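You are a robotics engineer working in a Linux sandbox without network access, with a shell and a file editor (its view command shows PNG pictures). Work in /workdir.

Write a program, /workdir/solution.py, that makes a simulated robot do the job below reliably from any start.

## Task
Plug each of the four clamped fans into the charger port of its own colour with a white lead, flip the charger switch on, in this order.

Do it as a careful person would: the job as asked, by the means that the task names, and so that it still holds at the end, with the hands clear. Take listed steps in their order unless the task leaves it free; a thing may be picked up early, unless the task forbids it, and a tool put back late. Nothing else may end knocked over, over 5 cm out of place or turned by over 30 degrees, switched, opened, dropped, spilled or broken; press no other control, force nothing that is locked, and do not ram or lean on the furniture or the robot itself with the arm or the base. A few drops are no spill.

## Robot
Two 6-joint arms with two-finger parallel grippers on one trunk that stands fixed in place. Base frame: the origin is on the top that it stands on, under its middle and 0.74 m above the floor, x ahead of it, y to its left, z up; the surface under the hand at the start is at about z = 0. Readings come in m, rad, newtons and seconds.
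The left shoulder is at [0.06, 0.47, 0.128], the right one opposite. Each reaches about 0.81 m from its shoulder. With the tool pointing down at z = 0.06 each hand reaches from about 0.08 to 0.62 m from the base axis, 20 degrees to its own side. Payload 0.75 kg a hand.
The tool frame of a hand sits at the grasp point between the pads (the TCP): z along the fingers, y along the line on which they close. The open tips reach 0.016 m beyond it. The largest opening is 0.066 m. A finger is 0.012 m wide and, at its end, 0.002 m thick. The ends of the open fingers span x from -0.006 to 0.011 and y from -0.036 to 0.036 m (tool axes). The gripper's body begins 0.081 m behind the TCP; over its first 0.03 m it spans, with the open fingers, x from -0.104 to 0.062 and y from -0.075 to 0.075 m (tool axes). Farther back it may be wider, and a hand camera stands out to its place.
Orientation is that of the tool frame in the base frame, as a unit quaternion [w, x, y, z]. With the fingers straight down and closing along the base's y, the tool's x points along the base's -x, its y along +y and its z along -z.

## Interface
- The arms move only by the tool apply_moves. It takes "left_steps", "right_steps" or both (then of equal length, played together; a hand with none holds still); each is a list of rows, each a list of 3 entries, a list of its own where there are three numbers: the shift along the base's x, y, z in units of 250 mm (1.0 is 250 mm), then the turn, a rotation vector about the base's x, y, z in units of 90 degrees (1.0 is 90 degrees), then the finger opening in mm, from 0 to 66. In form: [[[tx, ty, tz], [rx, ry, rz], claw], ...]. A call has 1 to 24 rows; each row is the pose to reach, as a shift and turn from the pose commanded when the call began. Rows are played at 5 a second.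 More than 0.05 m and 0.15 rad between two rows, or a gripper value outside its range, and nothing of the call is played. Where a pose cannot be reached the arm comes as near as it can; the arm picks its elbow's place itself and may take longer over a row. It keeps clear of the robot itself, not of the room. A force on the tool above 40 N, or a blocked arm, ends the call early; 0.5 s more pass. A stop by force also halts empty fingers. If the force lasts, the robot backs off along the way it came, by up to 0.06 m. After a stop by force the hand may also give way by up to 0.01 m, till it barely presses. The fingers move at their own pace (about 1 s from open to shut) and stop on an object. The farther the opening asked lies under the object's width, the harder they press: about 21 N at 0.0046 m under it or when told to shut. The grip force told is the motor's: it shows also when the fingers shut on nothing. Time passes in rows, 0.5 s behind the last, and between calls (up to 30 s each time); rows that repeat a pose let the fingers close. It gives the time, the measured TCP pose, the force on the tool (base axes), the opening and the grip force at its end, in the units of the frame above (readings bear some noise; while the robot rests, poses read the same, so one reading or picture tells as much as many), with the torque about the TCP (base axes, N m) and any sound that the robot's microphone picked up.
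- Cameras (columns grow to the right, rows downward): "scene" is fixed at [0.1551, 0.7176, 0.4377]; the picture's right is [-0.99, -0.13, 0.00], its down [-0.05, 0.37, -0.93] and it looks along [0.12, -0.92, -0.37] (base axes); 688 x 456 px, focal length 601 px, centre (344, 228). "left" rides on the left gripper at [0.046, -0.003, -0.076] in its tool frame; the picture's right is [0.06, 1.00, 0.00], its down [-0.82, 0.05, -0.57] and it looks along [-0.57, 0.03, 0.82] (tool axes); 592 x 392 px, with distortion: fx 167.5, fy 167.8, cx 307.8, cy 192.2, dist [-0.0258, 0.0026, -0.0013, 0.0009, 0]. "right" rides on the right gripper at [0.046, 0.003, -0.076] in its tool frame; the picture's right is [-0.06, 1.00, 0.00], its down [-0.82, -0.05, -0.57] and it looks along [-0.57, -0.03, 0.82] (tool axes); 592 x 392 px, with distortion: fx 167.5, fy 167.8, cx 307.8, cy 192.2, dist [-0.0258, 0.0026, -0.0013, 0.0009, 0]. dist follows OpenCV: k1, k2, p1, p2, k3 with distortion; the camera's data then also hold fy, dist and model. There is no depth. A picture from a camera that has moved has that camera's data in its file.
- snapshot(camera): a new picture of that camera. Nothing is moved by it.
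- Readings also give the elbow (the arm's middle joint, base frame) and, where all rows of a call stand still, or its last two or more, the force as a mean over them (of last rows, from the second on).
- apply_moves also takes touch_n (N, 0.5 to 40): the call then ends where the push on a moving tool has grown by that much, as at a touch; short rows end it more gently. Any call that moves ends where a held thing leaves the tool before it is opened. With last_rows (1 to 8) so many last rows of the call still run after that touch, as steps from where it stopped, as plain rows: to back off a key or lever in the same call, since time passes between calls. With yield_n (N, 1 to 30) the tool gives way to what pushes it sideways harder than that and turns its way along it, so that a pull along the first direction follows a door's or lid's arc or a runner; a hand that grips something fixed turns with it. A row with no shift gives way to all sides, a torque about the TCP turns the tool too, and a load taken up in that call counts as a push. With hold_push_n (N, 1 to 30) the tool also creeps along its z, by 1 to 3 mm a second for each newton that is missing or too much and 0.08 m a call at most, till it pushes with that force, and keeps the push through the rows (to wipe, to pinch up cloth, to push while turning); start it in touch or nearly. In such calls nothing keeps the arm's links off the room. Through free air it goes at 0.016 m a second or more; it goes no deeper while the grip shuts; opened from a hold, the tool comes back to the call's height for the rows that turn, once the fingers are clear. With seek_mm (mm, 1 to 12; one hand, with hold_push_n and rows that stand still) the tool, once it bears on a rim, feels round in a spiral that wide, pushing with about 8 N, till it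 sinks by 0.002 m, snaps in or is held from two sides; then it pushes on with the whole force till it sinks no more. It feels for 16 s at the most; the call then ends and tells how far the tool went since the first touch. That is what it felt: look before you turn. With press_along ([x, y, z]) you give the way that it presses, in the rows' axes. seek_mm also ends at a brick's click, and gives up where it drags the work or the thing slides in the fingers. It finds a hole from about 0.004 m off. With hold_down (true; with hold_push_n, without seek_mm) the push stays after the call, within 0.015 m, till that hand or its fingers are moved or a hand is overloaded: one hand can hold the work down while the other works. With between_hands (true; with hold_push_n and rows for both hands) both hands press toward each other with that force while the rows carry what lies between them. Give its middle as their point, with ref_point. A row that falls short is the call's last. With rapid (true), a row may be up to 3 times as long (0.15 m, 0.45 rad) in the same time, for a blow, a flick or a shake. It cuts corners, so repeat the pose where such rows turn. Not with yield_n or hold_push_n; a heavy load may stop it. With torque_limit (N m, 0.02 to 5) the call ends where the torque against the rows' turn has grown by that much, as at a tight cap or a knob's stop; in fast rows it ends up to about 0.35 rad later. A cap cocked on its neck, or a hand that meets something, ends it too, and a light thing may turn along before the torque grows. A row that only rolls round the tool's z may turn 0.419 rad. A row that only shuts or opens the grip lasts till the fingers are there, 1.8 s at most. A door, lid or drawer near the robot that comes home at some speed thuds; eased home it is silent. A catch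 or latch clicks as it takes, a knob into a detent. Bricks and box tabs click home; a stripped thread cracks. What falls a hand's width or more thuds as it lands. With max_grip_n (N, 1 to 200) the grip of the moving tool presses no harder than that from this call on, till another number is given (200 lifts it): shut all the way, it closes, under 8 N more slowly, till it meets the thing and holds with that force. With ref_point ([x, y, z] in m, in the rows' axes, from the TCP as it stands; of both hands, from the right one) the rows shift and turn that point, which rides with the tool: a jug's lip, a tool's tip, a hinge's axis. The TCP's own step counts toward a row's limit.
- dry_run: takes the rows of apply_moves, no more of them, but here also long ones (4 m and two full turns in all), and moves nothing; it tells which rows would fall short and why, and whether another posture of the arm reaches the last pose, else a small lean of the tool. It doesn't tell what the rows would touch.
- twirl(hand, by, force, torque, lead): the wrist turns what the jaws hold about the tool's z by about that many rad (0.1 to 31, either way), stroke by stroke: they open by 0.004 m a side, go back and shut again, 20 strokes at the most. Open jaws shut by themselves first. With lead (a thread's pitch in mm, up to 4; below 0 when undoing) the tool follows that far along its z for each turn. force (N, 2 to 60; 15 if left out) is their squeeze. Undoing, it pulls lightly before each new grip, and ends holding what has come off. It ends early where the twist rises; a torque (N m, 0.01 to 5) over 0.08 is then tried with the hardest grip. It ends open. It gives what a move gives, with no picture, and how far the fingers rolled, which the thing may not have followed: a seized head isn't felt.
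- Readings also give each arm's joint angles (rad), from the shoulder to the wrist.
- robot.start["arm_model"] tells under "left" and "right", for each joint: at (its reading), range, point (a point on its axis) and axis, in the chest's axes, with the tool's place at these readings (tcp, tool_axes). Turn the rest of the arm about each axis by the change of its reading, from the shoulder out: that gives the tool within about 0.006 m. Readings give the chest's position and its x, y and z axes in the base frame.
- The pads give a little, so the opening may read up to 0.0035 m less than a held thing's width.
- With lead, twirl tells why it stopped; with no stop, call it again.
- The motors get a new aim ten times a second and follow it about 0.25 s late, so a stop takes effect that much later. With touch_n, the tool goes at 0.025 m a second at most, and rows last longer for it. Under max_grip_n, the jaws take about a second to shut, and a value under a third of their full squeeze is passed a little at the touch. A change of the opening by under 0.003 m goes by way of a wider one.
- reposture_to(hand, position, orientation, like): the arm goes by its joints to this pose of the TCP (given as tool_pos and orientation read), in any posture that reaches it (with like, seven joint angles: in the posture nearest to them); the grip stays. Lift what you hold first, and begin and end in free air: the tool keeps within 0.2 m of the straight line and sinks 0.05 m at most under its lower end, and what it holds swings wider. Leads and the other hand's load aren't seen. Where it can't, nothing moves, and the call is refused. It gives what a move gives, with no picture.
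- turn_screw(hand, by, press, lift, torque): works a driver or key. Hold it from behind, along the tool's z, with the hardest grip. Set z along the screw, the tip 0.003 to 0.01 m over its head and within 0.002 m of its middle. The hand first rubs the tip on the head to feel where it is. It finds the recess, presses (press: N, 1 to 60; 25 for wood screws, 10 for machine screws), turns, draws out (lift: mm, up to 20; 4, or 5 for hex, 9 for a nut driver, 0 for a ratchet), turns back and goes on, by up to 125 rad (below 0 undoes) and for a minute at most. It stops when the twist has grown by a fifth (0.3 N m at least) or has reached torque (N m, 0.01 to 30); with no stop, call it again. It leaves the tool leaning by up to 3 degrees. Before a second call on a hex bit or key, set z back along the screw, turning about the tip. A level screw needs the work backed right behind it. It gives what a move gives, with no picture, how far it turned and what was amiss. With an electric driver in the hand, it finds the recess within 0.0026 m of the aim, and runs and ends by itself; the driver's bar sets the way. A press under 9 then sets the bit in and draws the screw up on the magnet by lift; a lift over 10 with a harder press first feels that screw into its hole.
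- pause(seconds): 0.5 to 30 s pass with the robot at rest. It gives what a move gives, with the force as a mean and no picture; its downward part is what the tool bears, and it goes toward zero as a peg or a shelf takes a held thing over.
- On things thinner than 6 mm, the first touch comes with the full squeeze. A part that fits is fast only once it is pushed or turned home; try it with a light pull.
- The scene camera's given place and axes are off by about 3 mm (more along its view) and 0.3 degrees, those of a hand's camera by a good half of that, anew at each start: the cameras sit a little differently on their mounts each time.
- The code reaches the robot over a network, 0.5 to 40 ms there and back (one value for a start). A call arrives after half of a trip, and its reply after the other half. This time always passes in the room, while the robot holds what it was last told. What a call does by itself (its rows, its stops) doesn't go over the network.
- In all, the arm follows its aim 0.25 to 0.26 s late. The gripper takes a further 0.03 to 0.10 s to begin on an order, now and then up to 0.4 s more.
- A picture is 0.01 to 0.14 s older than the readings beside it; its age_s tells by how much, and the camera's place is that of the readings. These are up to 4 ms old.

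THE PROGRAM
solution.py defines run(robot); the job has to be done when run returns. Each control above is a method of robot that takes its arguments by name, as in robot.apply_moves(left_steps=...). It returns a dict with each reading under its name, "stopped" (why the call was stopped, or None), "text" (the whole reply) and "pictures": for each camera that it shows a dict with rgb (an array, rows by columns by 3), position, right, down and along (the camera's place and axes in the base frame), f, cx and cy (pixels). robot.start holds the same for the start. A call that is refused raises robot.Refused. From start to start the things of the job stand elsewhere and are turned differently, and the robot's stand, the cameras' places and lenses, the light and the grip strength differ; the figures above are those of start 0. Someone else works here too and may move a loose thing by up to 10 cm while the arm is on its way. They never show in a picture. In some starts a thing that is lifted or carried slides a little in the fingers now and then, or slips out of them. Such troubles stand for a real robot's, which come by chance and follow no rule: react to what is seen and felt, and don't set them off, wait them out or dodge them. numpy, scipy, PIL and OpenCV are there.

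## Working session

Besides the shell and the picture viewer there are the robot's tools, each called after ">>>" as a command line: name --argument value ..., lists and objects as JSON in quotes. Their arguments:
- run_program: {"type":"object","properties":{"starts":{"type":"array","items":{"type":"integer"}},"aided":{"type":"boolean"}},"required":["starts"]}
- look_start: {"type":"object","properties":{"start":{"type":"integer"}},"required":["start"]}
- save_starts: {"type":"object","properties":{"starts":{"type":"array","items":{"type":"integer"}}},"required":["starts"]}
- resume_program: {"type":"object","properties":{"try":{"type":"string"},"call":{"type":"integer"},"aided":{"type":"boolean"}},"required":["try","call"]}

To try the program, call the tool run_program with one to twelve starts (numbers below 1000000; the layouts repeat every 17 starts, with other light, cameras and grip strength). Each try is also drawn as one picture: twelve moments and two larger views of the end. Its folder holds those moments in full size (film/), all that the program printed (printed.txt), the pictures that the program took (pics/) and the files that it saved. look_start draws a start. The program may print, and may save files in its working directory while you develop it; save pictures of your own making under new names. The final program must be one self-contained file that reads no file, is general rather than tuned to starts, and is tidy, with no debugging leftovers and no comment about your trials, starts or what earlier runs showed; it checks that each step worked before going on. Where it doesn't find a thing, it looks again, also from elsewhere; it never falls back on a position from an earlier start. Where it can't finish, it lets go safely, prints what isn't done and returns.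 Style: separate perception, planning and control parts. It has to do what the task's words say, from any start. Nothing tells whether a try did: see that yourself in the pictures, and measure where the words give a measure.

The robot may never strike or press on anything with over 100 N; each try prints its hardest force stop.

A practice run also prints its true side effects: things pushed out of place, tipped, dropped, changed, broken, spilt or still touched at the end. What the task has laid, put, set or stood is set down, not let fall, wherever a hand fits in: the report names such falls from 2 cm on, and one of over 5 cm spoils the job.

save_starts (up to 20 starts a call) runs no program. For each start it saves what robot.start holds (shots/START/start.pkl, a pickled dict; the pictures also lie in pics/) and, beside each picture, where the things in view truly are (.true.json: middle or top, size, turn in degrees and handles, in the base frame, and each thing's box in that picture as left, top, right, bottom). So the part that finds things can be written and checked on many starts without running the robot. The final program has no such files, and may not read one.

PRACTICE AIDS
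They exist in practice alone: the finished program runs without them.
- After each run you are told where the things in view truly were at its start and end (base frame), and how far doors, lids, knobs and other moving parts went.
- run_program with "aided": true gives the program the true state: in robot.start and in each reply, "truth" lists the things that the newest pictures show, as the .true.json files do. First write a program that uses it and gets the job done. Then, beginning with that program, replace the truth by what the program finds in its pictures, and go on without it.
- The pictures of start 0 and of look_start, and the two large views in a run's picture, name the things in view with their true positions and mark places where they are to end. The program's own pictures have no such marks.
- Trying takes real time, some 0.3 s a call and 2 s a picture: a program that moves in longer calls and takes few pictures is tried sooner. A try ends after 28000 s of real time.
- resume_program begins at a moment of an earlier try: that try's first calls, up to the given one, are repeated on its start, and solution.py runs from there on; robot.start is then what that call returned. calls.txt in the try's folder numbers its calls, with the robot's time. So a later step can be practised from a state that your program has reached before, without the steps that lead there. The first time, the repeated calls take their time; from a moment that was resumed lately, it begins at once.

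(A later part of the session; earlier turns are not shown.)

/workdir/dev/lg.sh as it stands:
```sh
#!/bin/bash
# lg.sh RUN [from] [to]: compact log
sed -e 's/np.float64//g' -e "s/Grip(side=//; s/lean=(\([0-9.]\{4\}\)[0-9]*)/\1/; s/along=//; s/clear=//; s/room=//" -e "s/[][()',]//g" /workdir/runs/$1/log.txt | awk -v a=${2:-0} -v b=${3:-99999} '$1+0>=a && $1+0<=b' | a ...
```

>>> run_program --starts '[2,3,4,5,7,13]'

```text
start 2: the program ran to its end; ended at 771 s after 521 calls; force stops 0; side effects: none; picture: runs/013_start2/film.png
truly, at the start (base frame, m): charging lead middle [0.33, 0.256, 0.002]; wide plug middle [0.397, 0.172, 0.005], turned -117.0 degrees; narrow plug middle [0.438, 0.253, 0.005], turned -117.0 degrees; charging lead middle [0.238, -0.066, 0.002]; wide plug middle [0.308, -0.148, 0.005], turned -116.0 degrees; narrow plug middle [0.346, -0.067, 0.005], turned -117.0 degrees; charging lead middle [0.296, -0.109, 0.003]; wide plug middle [0.404, -0.121, 0.005], turned -121.0 degrees; narrow plug middle [0.356, -0.197, 0.005], turned -120.0 degrees; charging lead middle [0.329, -0.398, 0.002]; wide plug middle [0.388, -0.307, 0.005], turned -57.0 degrees; narrow plug middle [0.436, -0.383, 0.005], turned -57.0 degrees; charger switch middle [0.503, -0.143, 0.064], turned to -0.0 degrees (shut 0.0, open 24.0); control board middle [0.263, 0.345, 0.032], turned -90.0 degrees; blue key middle [0.353, 0.35, 0.006], turned -90.0 degrees; orange key middle [0.353, 0.4, 0.006], turned -90.0 degrees
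truly, at the end (base frame, m): charging lead middle [0.357, 0.058, 0.024]; wide plug middle [0.436, -0.059, 0.033], turned -90.0 degrees; narrow plug middle [0.435, 0.175, 0.049], turned -90.0 degrees; charging lead middle [0.364, -0.031, 0.024]; wide plug middle [0.436, -0.101, 0.033], turned -90.0 degrees; narrow plug middle [0.435, 0.079, 0.049], turned -88.0 degrees; charging lead middle [0.37, -0.105, 0.034]; wide plug middle [0.436, -0.016, 0.033], turned -90.0 degrees; narrow plug middle [0.435, -0.24, 0.049], turned -90.0 degrees; charging lead middle [0.349, -0.24, 0.021]; wide plug middle [0.436, -0.143, 0.033], turned -89.0 degrees; narrow plug middle [0.435, -0.335, 0.049], turned -90.0 degrees; charger switch middle [0.504, -0.143, 0.064], turned to 24.0 degrees (shut 0.0, open 24.0); control board middle [0.263, 0.345, 0.032], turned -90.0 degrees; orange cell middle [0.263, 0.435, 0.014], turned -90.0 degrees; orange cell middle [0.263, 0.48, 0.014], turned -90.0 degrees
truly, parts that move: charger switch turns from 0 (shut) to 24 (open) degrees: -0 at the start, -0 to 24 on the way, 24 at the end; way bar (green end pushed in: it drives in; red: o slides from -5 (shut) to 5 (open) mm: 5 at the start, 5 to 5 on the way, 5 at the end
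The wide plug is not in the pink socket.
The narrow plug is not in the pink socket.
All four fans are connected and the charger is on.
calls 521 real s 872 cpu 120

start 3: the program ran to its end; ended at 623 s after 430 calls; force stops 0; side effects: none; picture: runs/013_start3/film.png
truly, at the start (base frame, m): charging lead middle [0.194, 0.086, 0.003]; wide plug middle [0.301, 0.058, 0.005], turned -80.0 degrees; narrow plug middle [0.28, 0.154, 0.005], turned -77.0 degrees; charging lead middle [0.318, 0.029, 0.002]; wide plug middle [0.399, -0.043, 0.005], turned -107.0 degrees; narrow plug middle [0.424, 0.044, 0.005], turned -107.0 degrees; charging lead middle [0.29, -0.246, 0.002]; wide plug middle [0.353, -0.157, 0.005], turned -59.0 degrees; narrow plug middle [0.397, -0.235, 0.005], turned -59.0 degrees; charging lead middle [0.192, -0.2, 0.003]; wide plug middle [0.293, -0.159, 0.005], turned -92.0 degrees; narrow plug middle [0.286, -0.25, 0.005], turned -92.0 degrees; charger switch middle [0.503, -0.143, 0.064], turned to -0.0 degrees (shut 0.0, open 24.0); control board middle [0.263, 0.345, 0.032], turned -90.0 degrees; blue key middle [0.353, 0.35, 0.006], turned -90.0 degrees; corner cap middle [0.41, 0.385, 0.006], turned -90.0 degrees
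truly, at the end (base frame, m): charging lead middle [0.356, 0.059, 0.027]; wide plug middle [0.436, -0.059, 0.033], turned -90.0 degrees; narrow plug middle [0.435, 0.174, 0.049], turned -89.0 degrees; charging lead middle [0.347, -0.007, 0.02]; wide plug middle [0.435, -0.1, 0.033], turned -91.0 degrees; narrow plug middle [0.435, 0.08, 0.049], turned -90.0 degrees; charging lead middle [0.352, -0.129, 0.024]; wide plug middle [0.435, -0.017, 0.032], turned -88.0 degrees; narrow plug middle [0.434, -0.239, 0.049], turned -92.0 degrees; charging lead middle [0.349, -0.239, 0.021]; wide plug middle [0.436, -0.143, 0.033], turned -90.0 degrees; narrow plug middle [0.435, -0.335, 0.049], turned -91.0 degrees; charger switch middle [0.504, -0.143, 0.064], turned to 24.0 degrees (shut 0.0, open 24.0); blue key middle [0.353, 0.35, 0.006], turned -90.0 degrees; orange key middle [0.353, 0.4, 0.006], turned -90.0 degrees; electric cross screwdriver middle [0.492, 0.443, 0.159], turned -90.0 degrees
truly, parts that move: charger switch turns from 0 (shut) to 24 (open) degrees: -0 at the start, -0 to 24 on the way, 24 at the end; way bar (green end pushed in: it drives in; red: o slides from -5 (shut) to 5 (open) mm: 5 at the start, 5 to 5 on the way, 5 at the end; electric cross screwdriver shaft turns from 0 (shut) to 360 (open) degrees: 0 at the start, 0 to 0 on the way, 0 at the end
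Trying again: the fingers shut to 20.6 mm, which is not the wide plug
All four fans are connected and the charger is on.
calls 430 real s 639 cpu 95

start 4: the program ran to its end; ended at 556 s after 364 calls; force stops 0; side effects: none; picture: runs/013_start4/film.png
truly, at the start (base frame, m): charging lead middle [0.22, 0.088, 0.002]; wide plug middle [0.323, 0.058, 0.005], turned -83.0 degrees; narrow plug middle [0.312, 0.148, 0.005], turned -84.0 degrees; charging lead middle [0.277, 0.077, 0.003]; wide plug middle [0.346, -0.007, 0.005], turned -113.0 degrees; narrow plug middle [0.385, 0.076, 0.005], turned -119.0 degrees; charging lead middle [0.285, -0.083, 0.002]; wide plug middle [0.392, -0.061, 0.005], turned -103.0 degrees; narrow plug middle [0.37, -0.149, 0.005], turned -103.0 degrees; charging lead middle [0.259, -0.309, 0.002]; wide plug middle [0.324, -0.222, 0.005], turned -61.0 degrees; narrow plug middle [0.366, -0.302, 0.005], turned -61.0 degrees; charger switch middle [0.503, -0.093, 0.064], turned to -0.0 degrees (shut 0.0, open 24.0); control board middle [0.263, 0.395, 0.032], turned -90.0 degrees; blue key middle [0.353, 0.4, 0.006], turned -90.0 degrees; corner cap middle [0.41, 0.435, 0.006], turned -90.0 degrees
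truly, at the end (base frame, m): charging lead middle [0.356, 0.109, 0.026]; wide plug middle [0.436, -0.009, 0.034], turned -91.0 degrees; narrow plug middle [0.434, 0.224, 0.049], turned -88.0 degrees; charging lead middle [0.346, 0.042, 0.02]; wide plug middle [0.435, -0.05, 0.031], turned -91.0 degrees; narrow plug middle [0.435, 0.13, 0.049], turned -90.0 degrees; charging lead middle [0.394, -0.106, 0.024]; wide plug middle [0.431, 0.039, 0.008], turned 0.0 degrees; narrow plug middle [0.435, -0.189, 0.049], turned -92.0 degrees; charging lead middle [0.348, -0.19, 0.021]; wide plug middle [0.435, -0.093, 0.033], turned -89.0 degrees; narrow plug middle [0.435, -0.284, 0.049], turned -90.0 degrees; charger switch middle [0.503, -0.093, 0.064], turned to -0.0 degrees (shut 0.0, open 24.0); control board middle [0.263, 0.395, 0.032], turned -90.0 degrees; orange cell middle [0.263, 0.485, 0.014], turned -90.0 degrees; blue key middle [0.353, 0.4, 0.006], turned -90.0 degrees
truly, parts that move: charger switch turns from 0 (shut) to 24 (open) degrees: -0 at the start, -0 to -0 on the way, -0 at the end; way bar (green end pushed in: it drives in; red: o slides from -5 (shut) to 5 (open) mm: 5 at the start, 5 to 5 on the way, 5 at the end; electric cross screwdriver shaft turns from 0 (shut) to 360 (open) degrees: 0 at the start, 0 to 0 on the way, 0 at the end
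The wide plug is not in the pink socket.
Stopped: no plug lies where it can be taken
Not done: the pink fan is not connected; the charger is not switched on.
calls 364 real s 619 cpu 107

start 5: the program ran to its end; ended at 309 s after 205 calls; force stops 1, the hardest at 40 N; side effects: none; picture: runs/013_start5/film.png
truly, at the start (base frame, m): charging lead middle [0.32, 0.131, 0.006]; wide plug middle [0.424, 0.092, 0.005], turned -82.0 degrees; narrow plug middle [0.411, 0.181, 0.005], turned -82.0 degrees; charging lead middle [0.264, 0.053, 0.002]; wide plug middle [0.36, 0.001, 0.005], turned -94.0 degrees; narrow plug middle [0.365, 0.091, 0.005], turned -94.0 degrees; charging lead middle [0.279, -0.113, 0.002]; wide plug middle [0.388, -0.108, 0.005], turned -112.0 degrees; narrow plug middle [0.353, -0.191, 0.005], turned -112.0 degrees; charging lead middle [0.313, -0.399, 0.002]; wide plug middle [0.365, -0.304, 0.005], turned -53.0 degrees; narrow plug middle [0.419, -0.376, 0.005], turned -53.0 degrees; charger switch middle [0.503, -0.143, 0.064], turned to -0.0 degrees (shut 0.0, open 24.0); blue key middle [0.353, 0.35, 0.006], turned -90.0 degrees; control board middle [0.263, 0.345, 0.032], turned -90.0 degrees; corner cap middle [0.41, 0.385, 0.006], turned -90.0 degrees
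truly, at the end (base frame, m): charging lead middle [0.357, 0.061, 0.027]; wide plug middle [0.436, -0.059, 0.033], turned -90.0 degrees; narrow plug middle [0.435, 0.175, 0.049], turned -90.0 degrees; charging lead middle [0.264, 0.053, 0.002]; wide plug middle [0.36, 0.001, 0.005], turned -94.0 degrees; narrow plug middle [0.365, 0.091, 0.005], turned -94.0 degrees; charging lead middle [0.354, -0.129, 0.022]; wide plug middle [0.435, -0.017, 0.033], turned -89.0 degrees; narrow plug middle [0.434, -0.239, 0.05], turned -91.0 degrees; charging lead middle [0.313, -0.399, 0.002]; wide plug middle [0.365, -0.304, 0.005], turned -53.0 degrees; narrow plug middle [0.419, -0.376, 0.005], turned -53.0 degrees; charger switch middle [0.503, -0.143, 0.064], turned to -0.0 degrees (shut 0.0, open 24.0); control board middle [0.263, 0.345, 0.032], turned -90.0 degrees; blue key middle [0.353, 0.35, 0.006], turned -90.0 degrees; electric cross screwdriver middle [0.492, 0.443, 0.159], turned -90.0 degrees
truly, parts that move: charger switch turns from 0 (shut) to 24 (open) degrees: -0 at the start, -0 to -0 on the way, -0 at the end; way bar (green end pushed in: it drives in; red: o slides from -5 (shut) to 5 (open) mm: 5 at the start, 5 to 5 on the way, 5 at the end; electric cross screwdriver shaft turns from 0 (shut) to 360 (open) degrees: 0 at the start, 0 to 0 on the way, 0 at the end
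Trying again: the left arm can't reach [ 0.43 -0.07  0.08]
Stopped: the left arm can't reach [ 0.43 -0.07  0.08]
Not done: the purple fan is not connected; the yellow fan is not connected; the blue fan is not connected; the charger is not switched on.
calls 205 real s 332 cpu 50

start 7: the program ran to its end; ended at 581 s after 401 calls; force stops 0; side effects: none; picture: runs/013_start7/film.png
truly, at the start (base frame, m): charging lead middle [0.232, 0.195, 0.002]; wide plug middle [0.34, 0.206, 0.005], turned -60.0 degrees; narrow plug middle [0.294, 0.283, 0.005], turned -60.0 degrees; charging lead middle [0.255, 0.054, 0.002]; wide plug middle [0.363, 0.039, 0.005], turned -73.0 degrees; narrow plug middle [0.336, 0.125, 0.005], turned -73.0 degrees; charging lead middle [0.227, -0.109, 0.002]; wide plug middle [0.325, -0.062, 0.005], turned -89.0 degrees; narrow plug middle [0.326, -0.152, 0.005], turned -89.0 degrees; charging lead middle [0.236, -0.29, 0.002]; wide plug middle [0.302, -0.204, 0.005], turned -61.0 degrees; narrow plug middle [0.344, -0.283, 0.005], turned -61.0 degrees; charger switch middle [0.453, -0.093, 0.064], turned to -0.0 degrees (shut 0.0, open 24.0); blue key middle [0.303, 0.4, 0.006], turned -90.0 degrees; control board middle [0.213, 0.395, 0.032], turned -90.0 degrees; corner cap middle [0.36, 0.435, 0.006], turned -90.0 degrees
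truly, at the end (base frame, m): charging lead middle [0.306, 0.108, 0.026]; wide plug middle [0.386, -0.009, 0.033], turned -91.0 degrees; narrow plug middle [0.384, 0.225, 0.049], turned -89.0 degrees; charging lead middle [0.297, 0.042, 0.02]; wide plug middle [0.385, -0.05, 0.033], turned -90.0 degrees; narrow plug middle [0.385, 0.13, 0.049], turned -90.0 degrees; charging lead middle [0.303, -0.078, 0.022]; wide plug middle [0.385, 0.033, 0.032], turned -89.0 degrees; narrow plug middle [0.385, -0.189, 0.049], turned -91.0 degrees; charging lead middle [0.297, -0.189, 0.023]; wide plug middle [0.386, -0.093, 0.033], turned -89.0 degrees; narrow plug middle [0.384, -0.284, 0.049], turned -90.0 degrees; charger switch middle [0.454, -0.093, 0.064], turned to 24.0 degrees (shut 0.0, open 24.0); control board middle [0.213, 0.395, 0.032], turned -90.0 degrees; orange cell middle [0.213, 0.485, 0.014], turned -90.0 degrees; electric cross screwdriver middle [0.442, 0.493, 0.159], turned -90.0 degrees
truly, parts that move: charger switch turns from 0 (shut) to 24 (open) degrees: -0 at the start, -0 to 24 on the way, 24 at the end
All four fans are connected and the charger is on.
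calls 401 real s 618 cpu 80

start 13: the program ran to its end; ended at 558 s after 385 calls; force stops 0; side effects: none; picture: runs/013_start13/film.png
truly, at the start (base frame, m): charging lead middle [0.219, 0.068, 0.002]; wide plug middle [0.323, 0.035, 0.005], turned -83.0 degrees; narrow plug middle [0.311, 0.125, 0.005], turned -83.0 degrees; charging lead middle [0.308, -0.096, 0.002]; wide plug middle [0.398, -0.156, 0.005], turned -99.0 degrees; narrow plug middle [0.412, -0.067, 0.005], turned -99.0 degrees; charging lead middle [0.29, -0.221, 0.002]; wide plug middle [0.398, -0.208, 0.005], turned -108.0 degrees; narrow plug middle [0.37, -0.293, 0.005], turned -108.0 degrees; charging lead middle [0.264, -0.476, 0.002]; wide plug middle [0.348, -0.407, 0.005], turned -75.0 degrees; narrow plug middle [0.37, -0.494, 0.005], turned -75.0 degrees; charger switch middle [0.503, -0.243, 0.064], turned to -0.0 degrees (shut 0.0, open 24.0); cross screwdriver middle [0.493, 0.426, 0.101], turned -90.0 degrees; electric cross screwdriver middle [0.492, 0.343, 0.159], turned -90.0 degrees; corner cap middle [0.41, 0.435, 0.006], turned -90.0 degrees
truly, at the end (base frame, m): charging lead middle [0.355, -0.041, 0.028]; wide plug middle [0.436, -0.159, 0.033], turned -90.0 degrees; narrow plug middle [0.435, 0.075, 0.049], turned -89.0 degrees; charging lead middle [0.347, -0.11, 0.02]; wide plug middle [0.436, -0.201, 0.033], turned -90.0 degrees; narrow plug middle [0.434, -0.02, 0.049], turned -87.0 degrees; charging lead middle [0.355, -0.229, 0.022]; wide plug middle [0.436, -0.117, 0.033], turned -89.0 degrees; narrow plug middle [0.435, -0.34, 0.049], turned -90.0 degrees; charging lead middle [0.348, -0.339, 0.024]; wide plug middle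 [0.436, -0.243, 0.033], turned -90.0 degrees; narrow plug middle [0.434, -0.435, 0.049], turned -90.0 degrees; charger switch middle [0.504, -0.243, 0.064], turned to 24.0 degrees (shut 0.0, open 24.0); orange cell middle [0.263, 0.335, 0.014], turned -90.0 degrees; control board middle [0.263, 0.245, 0.032], turned -90.0 degrees; electric cross screwdriver middle [0.492, 0.343, 0.159], turned -90.0 degrees
truly, parts that move: charger switch turns from 0 (shut) to 24 (open) degrees: -0 at the start, -0 to 24 on the way, 24 at the end; way bar (green end pushed in: it drives in; red: o slides from -5 (shut) to 5 (open) mm: 5 at the start, 5 to 5 on the way, 5 at the end
All four fans are connected and the charger is on.
calls 385 real s 556 cpu 78
```

```bash
cd /workdir && W=210 dev/lg.sh 013_start4 | grep -v -e " held" -e " grip" -e " fit" -e " down" -e " shut"
```

```text
27 survey None {n: 0.312 0.144 6 0.89 w: 0.323 0.056 8 0.83} None {n: 0.371 -0.152 -14 0.82 w: 0.391 -0.064 -13 0.93} None {n: 0.367 -0.304 29 0.92 w: 0.324 -0.225 29 0.92} None {n: 0.387 0.073 -28 0.86 w: 0.34
27 STEP pink narrow right 0.20 -3 1.3 4.5 None
37 carried 0.0118 -0.1 0.7 2.5 None
44 aim 0 0 -0.7 -0.3 -0.3
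45 push 0.4/0.4 | 2.3/3.6 | 3.2/9.4 | 7.1/11.1 SNAP
52 seat pink narrow 0.94 -0.4 0.4 0.2 -6.9 18.3 3.2
66 survey None {n: 0.312 0.145 6 0.88 w: 0.323 0.056 8 0.85} pink narrow {w: 0.393 -0.067 6 0.95} None {n: 0.367 -0.304 28 0.92 w: 0.324 -0.225 29 0.91} None {n: 0.387 0.073 -28 0.84 w: 0.346 -0.009 -23 0.94}
66 STEP pink wide right 0.61 -3 1.3 4.5 None
77 carried 0.0158 0.5 2.3 3.1 None
84 aim 0 0 -1.6 0.5 -0.3
85 push 1.2/-0.9 | 2.0/2.0 | 2.9/7.4 | 5.0/9.5 | 7.1/5.1 | 9.8/9.5 SNAP
94 seat pink wide 0.81 0.1 0.4 0.2 -2.8 -8.6 10.3
108 survey None {n: 0.312 0.145 6 0.87 w: 0.323 0.056 8 0.85} pink wide narrow {} None {n: 0.367 -0.304 29 0.93 w: 0.324 -0.225 29 0.92} None {n: 0.386 0.073 -29 0.87 w: 0.346 -0.009 -23 0.82}
108 STEP purple narrow left 0.20 1 1.3 3.0 None
119 carried 0.0116 -5.1 3.9 -0.3 None
126 aim 0 0 -1.7 0.1 -0. 
127 push 0.3/2.5 | 1.3/4.3 | 2.9/9.9 | 6.2/8.5 SNAP
134 seat purple narrow 0.94 -0.9 -0.4 0.1 -4.3 21.9 5.2
148 survey purple narrow {w: 0.329 0.059 -28 0.89} pink wide narrow {} None {n: 0.367 -0.304 28 0.93 w: 0.324 -0.225 29 0.92} None {n: 0.386 0.073 -29 0.86 w: 0.346 -0.009 -23 0.82}
148 STEP purple wide left 0.48 -3 1.3 4.5 None
159 carried 0.0158 0.8 -2.5 4.4 None
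167 aim 0 0 -1.3 -0.2 0.9
168 push 1.6/7.7 | 2.6/7.5 | 4.2/15.6 | 5.0/17.2 | 7.6/12.5 | 9.5/21.2 SNAP
177 seat purple wide 0.79 0.3 0.1 0.3 3.9 24.8 -16.2
191 survey purple wide narrow {} pink wide narrow {} None {n: 0.367 -0.304 29 0.92 w: 0.324 -0.225 29 0.93} None {n: 0.387 0.073 -28 0.85 w: 0.346 -0.01 -23 0.81}
191 STEP yellow narrow left 0.20 -3 1.3 4.5 None
202 carried 0.0117 -3. 3.5 0.8 None
209 aim 0 0 -1.4 0.6 0.7
210 push 0.8/2.5 | 1.3/5.9 | 2.6/7.8 | 3.7/10.2 | 6.8/15.0 SNAP
218 seat yellow narrow 0.91 -0.3 -0.3 0. 2.9 21.6 4.6
228 survey purple wide narrow {} pink wide narrow {} None {n: 0.367 -0.304 29 0.92 w: 0.324 -0.225 29 0.91} yellow narrow {w: 0.346 -0.009 -23 0.8}
228 STEP yellow wide right 0.20 -3 1.3 4.5 None
240 slid 0.67 0.8 0.3 -0.3 0.4 -39.1 7.5
241 carried 0.0168 1.3 2. 3.9 None
248 aim 0 0 -2.5 0.4 -0.3
249 push 0.0/-0.8 | 1.2/2.1 | 2.3/4.4 | 3.7/6.5 | 5.0/6.4 | 6.7/6.5 SNAP
258 seat yellow wide 0.67 -2. 0.7 0. -9.1 7.2 -18.5
267 survey purple wide narrow {} pink wide narrow {} None {n: 0.367 -0.304 29 0.93 w: 0.324 -0.225 29 0.92} yellow wide narrow {}
267 STEP blue wide right 0.20 -3 1.3 4.5 None
277 carried 0.0158 1.4 2.2 3.1 None
279 slid 0.66 0.5 -0.1 -0.5 -1. -28.6 2.5
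284 aim 0 0 -1.2 0.3 0.6
285 push 0.1/0.2 | 1.3/2.3 | 2.9/6.0 | 4.0/7.2 | 8.0/8.2 SNAP
293 seat blue wide 0.76 -0.8 0.5 0.4 -3.1 3. 9.9
298 survey purple wide narrow {} pink wide narrow {} blue wide {n: 0.371 -0.294 -38 0.92} yellow wide narrow {}
298 STEP blue narrow right 0.20 1 1.3 4.5 None
308 carried 0.012 -0.1 0.4 2.7 None
315 aim 0 0 -2.2 0.3 -0.2
316 push 0.9/2.8 | 1.6/5.4 | 3.4/10.2 | 7.1/13.7 SNAP
323 seat blue narrow 0.91 -0.4 0.3 0.2 0.7 20.2 -7.3
333 seat purple wide 0.71 0.3 0.4 -0. 2.2 15.4 -23.3
333 seat purple narrow 0.82 -1.2 -0.7 -0.1 -3.2 -2.9 30.8
333 seat pink wide 0.0 0. 0. 0. 0. 0. 0.
335 seat pink wide 0.02 0.6 0.6 0. 0.2 0. -42.3
339 seat pink wide 0.02 -0.6 0.1 -0. -0.4 -0.6 -2. 
343 seat pink wide 0.05 -0.5 -0.3 0. -0. -0.7 42.5
343 PRINT The wide plug is not in the pink socket.
343 seat pink narrow 0.93 -0.4 1. 0.1 -1.9 -6.9 -23.1
343 seat blue narrow 0.85 -0.1 0.6 -0. 2.2 -9.2 -18. 
343 seat blue wide 0.71 -0.5 -0.1 -0. -0.2 -3. 26.5
343 seat yellow wide 0.61 -2.7 0.6 -0. -5.8 -26. -17.2
347 seat yellow wide 0.63 -2.9 0.6 0.2 -1.5 -55.8 -13.3
350 seat yellow wide 0.58 -2.6 -0.1 0.1 1. -31.1 8.6
353 seat yellow wide 0.66 -2.4 1.3 -0.1 -7.1 -33.8 -31.3
353 seat yellow narrow 0.95 -0.5 -0.2 -0. -4.3 -2.8 -12.1
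363 survey purple wide narrow {} pink narrow {w: 0.434 0.034 96 0.72} blue narrow wide {} yellow wide narrow {}
363 PRINT Stopped: no plug lies where it can be taken
364 PRINT Not done: the pink fan is not connected; the charger is not switched on.
364 PRINT calls 364 real s 619 cpu 107
```

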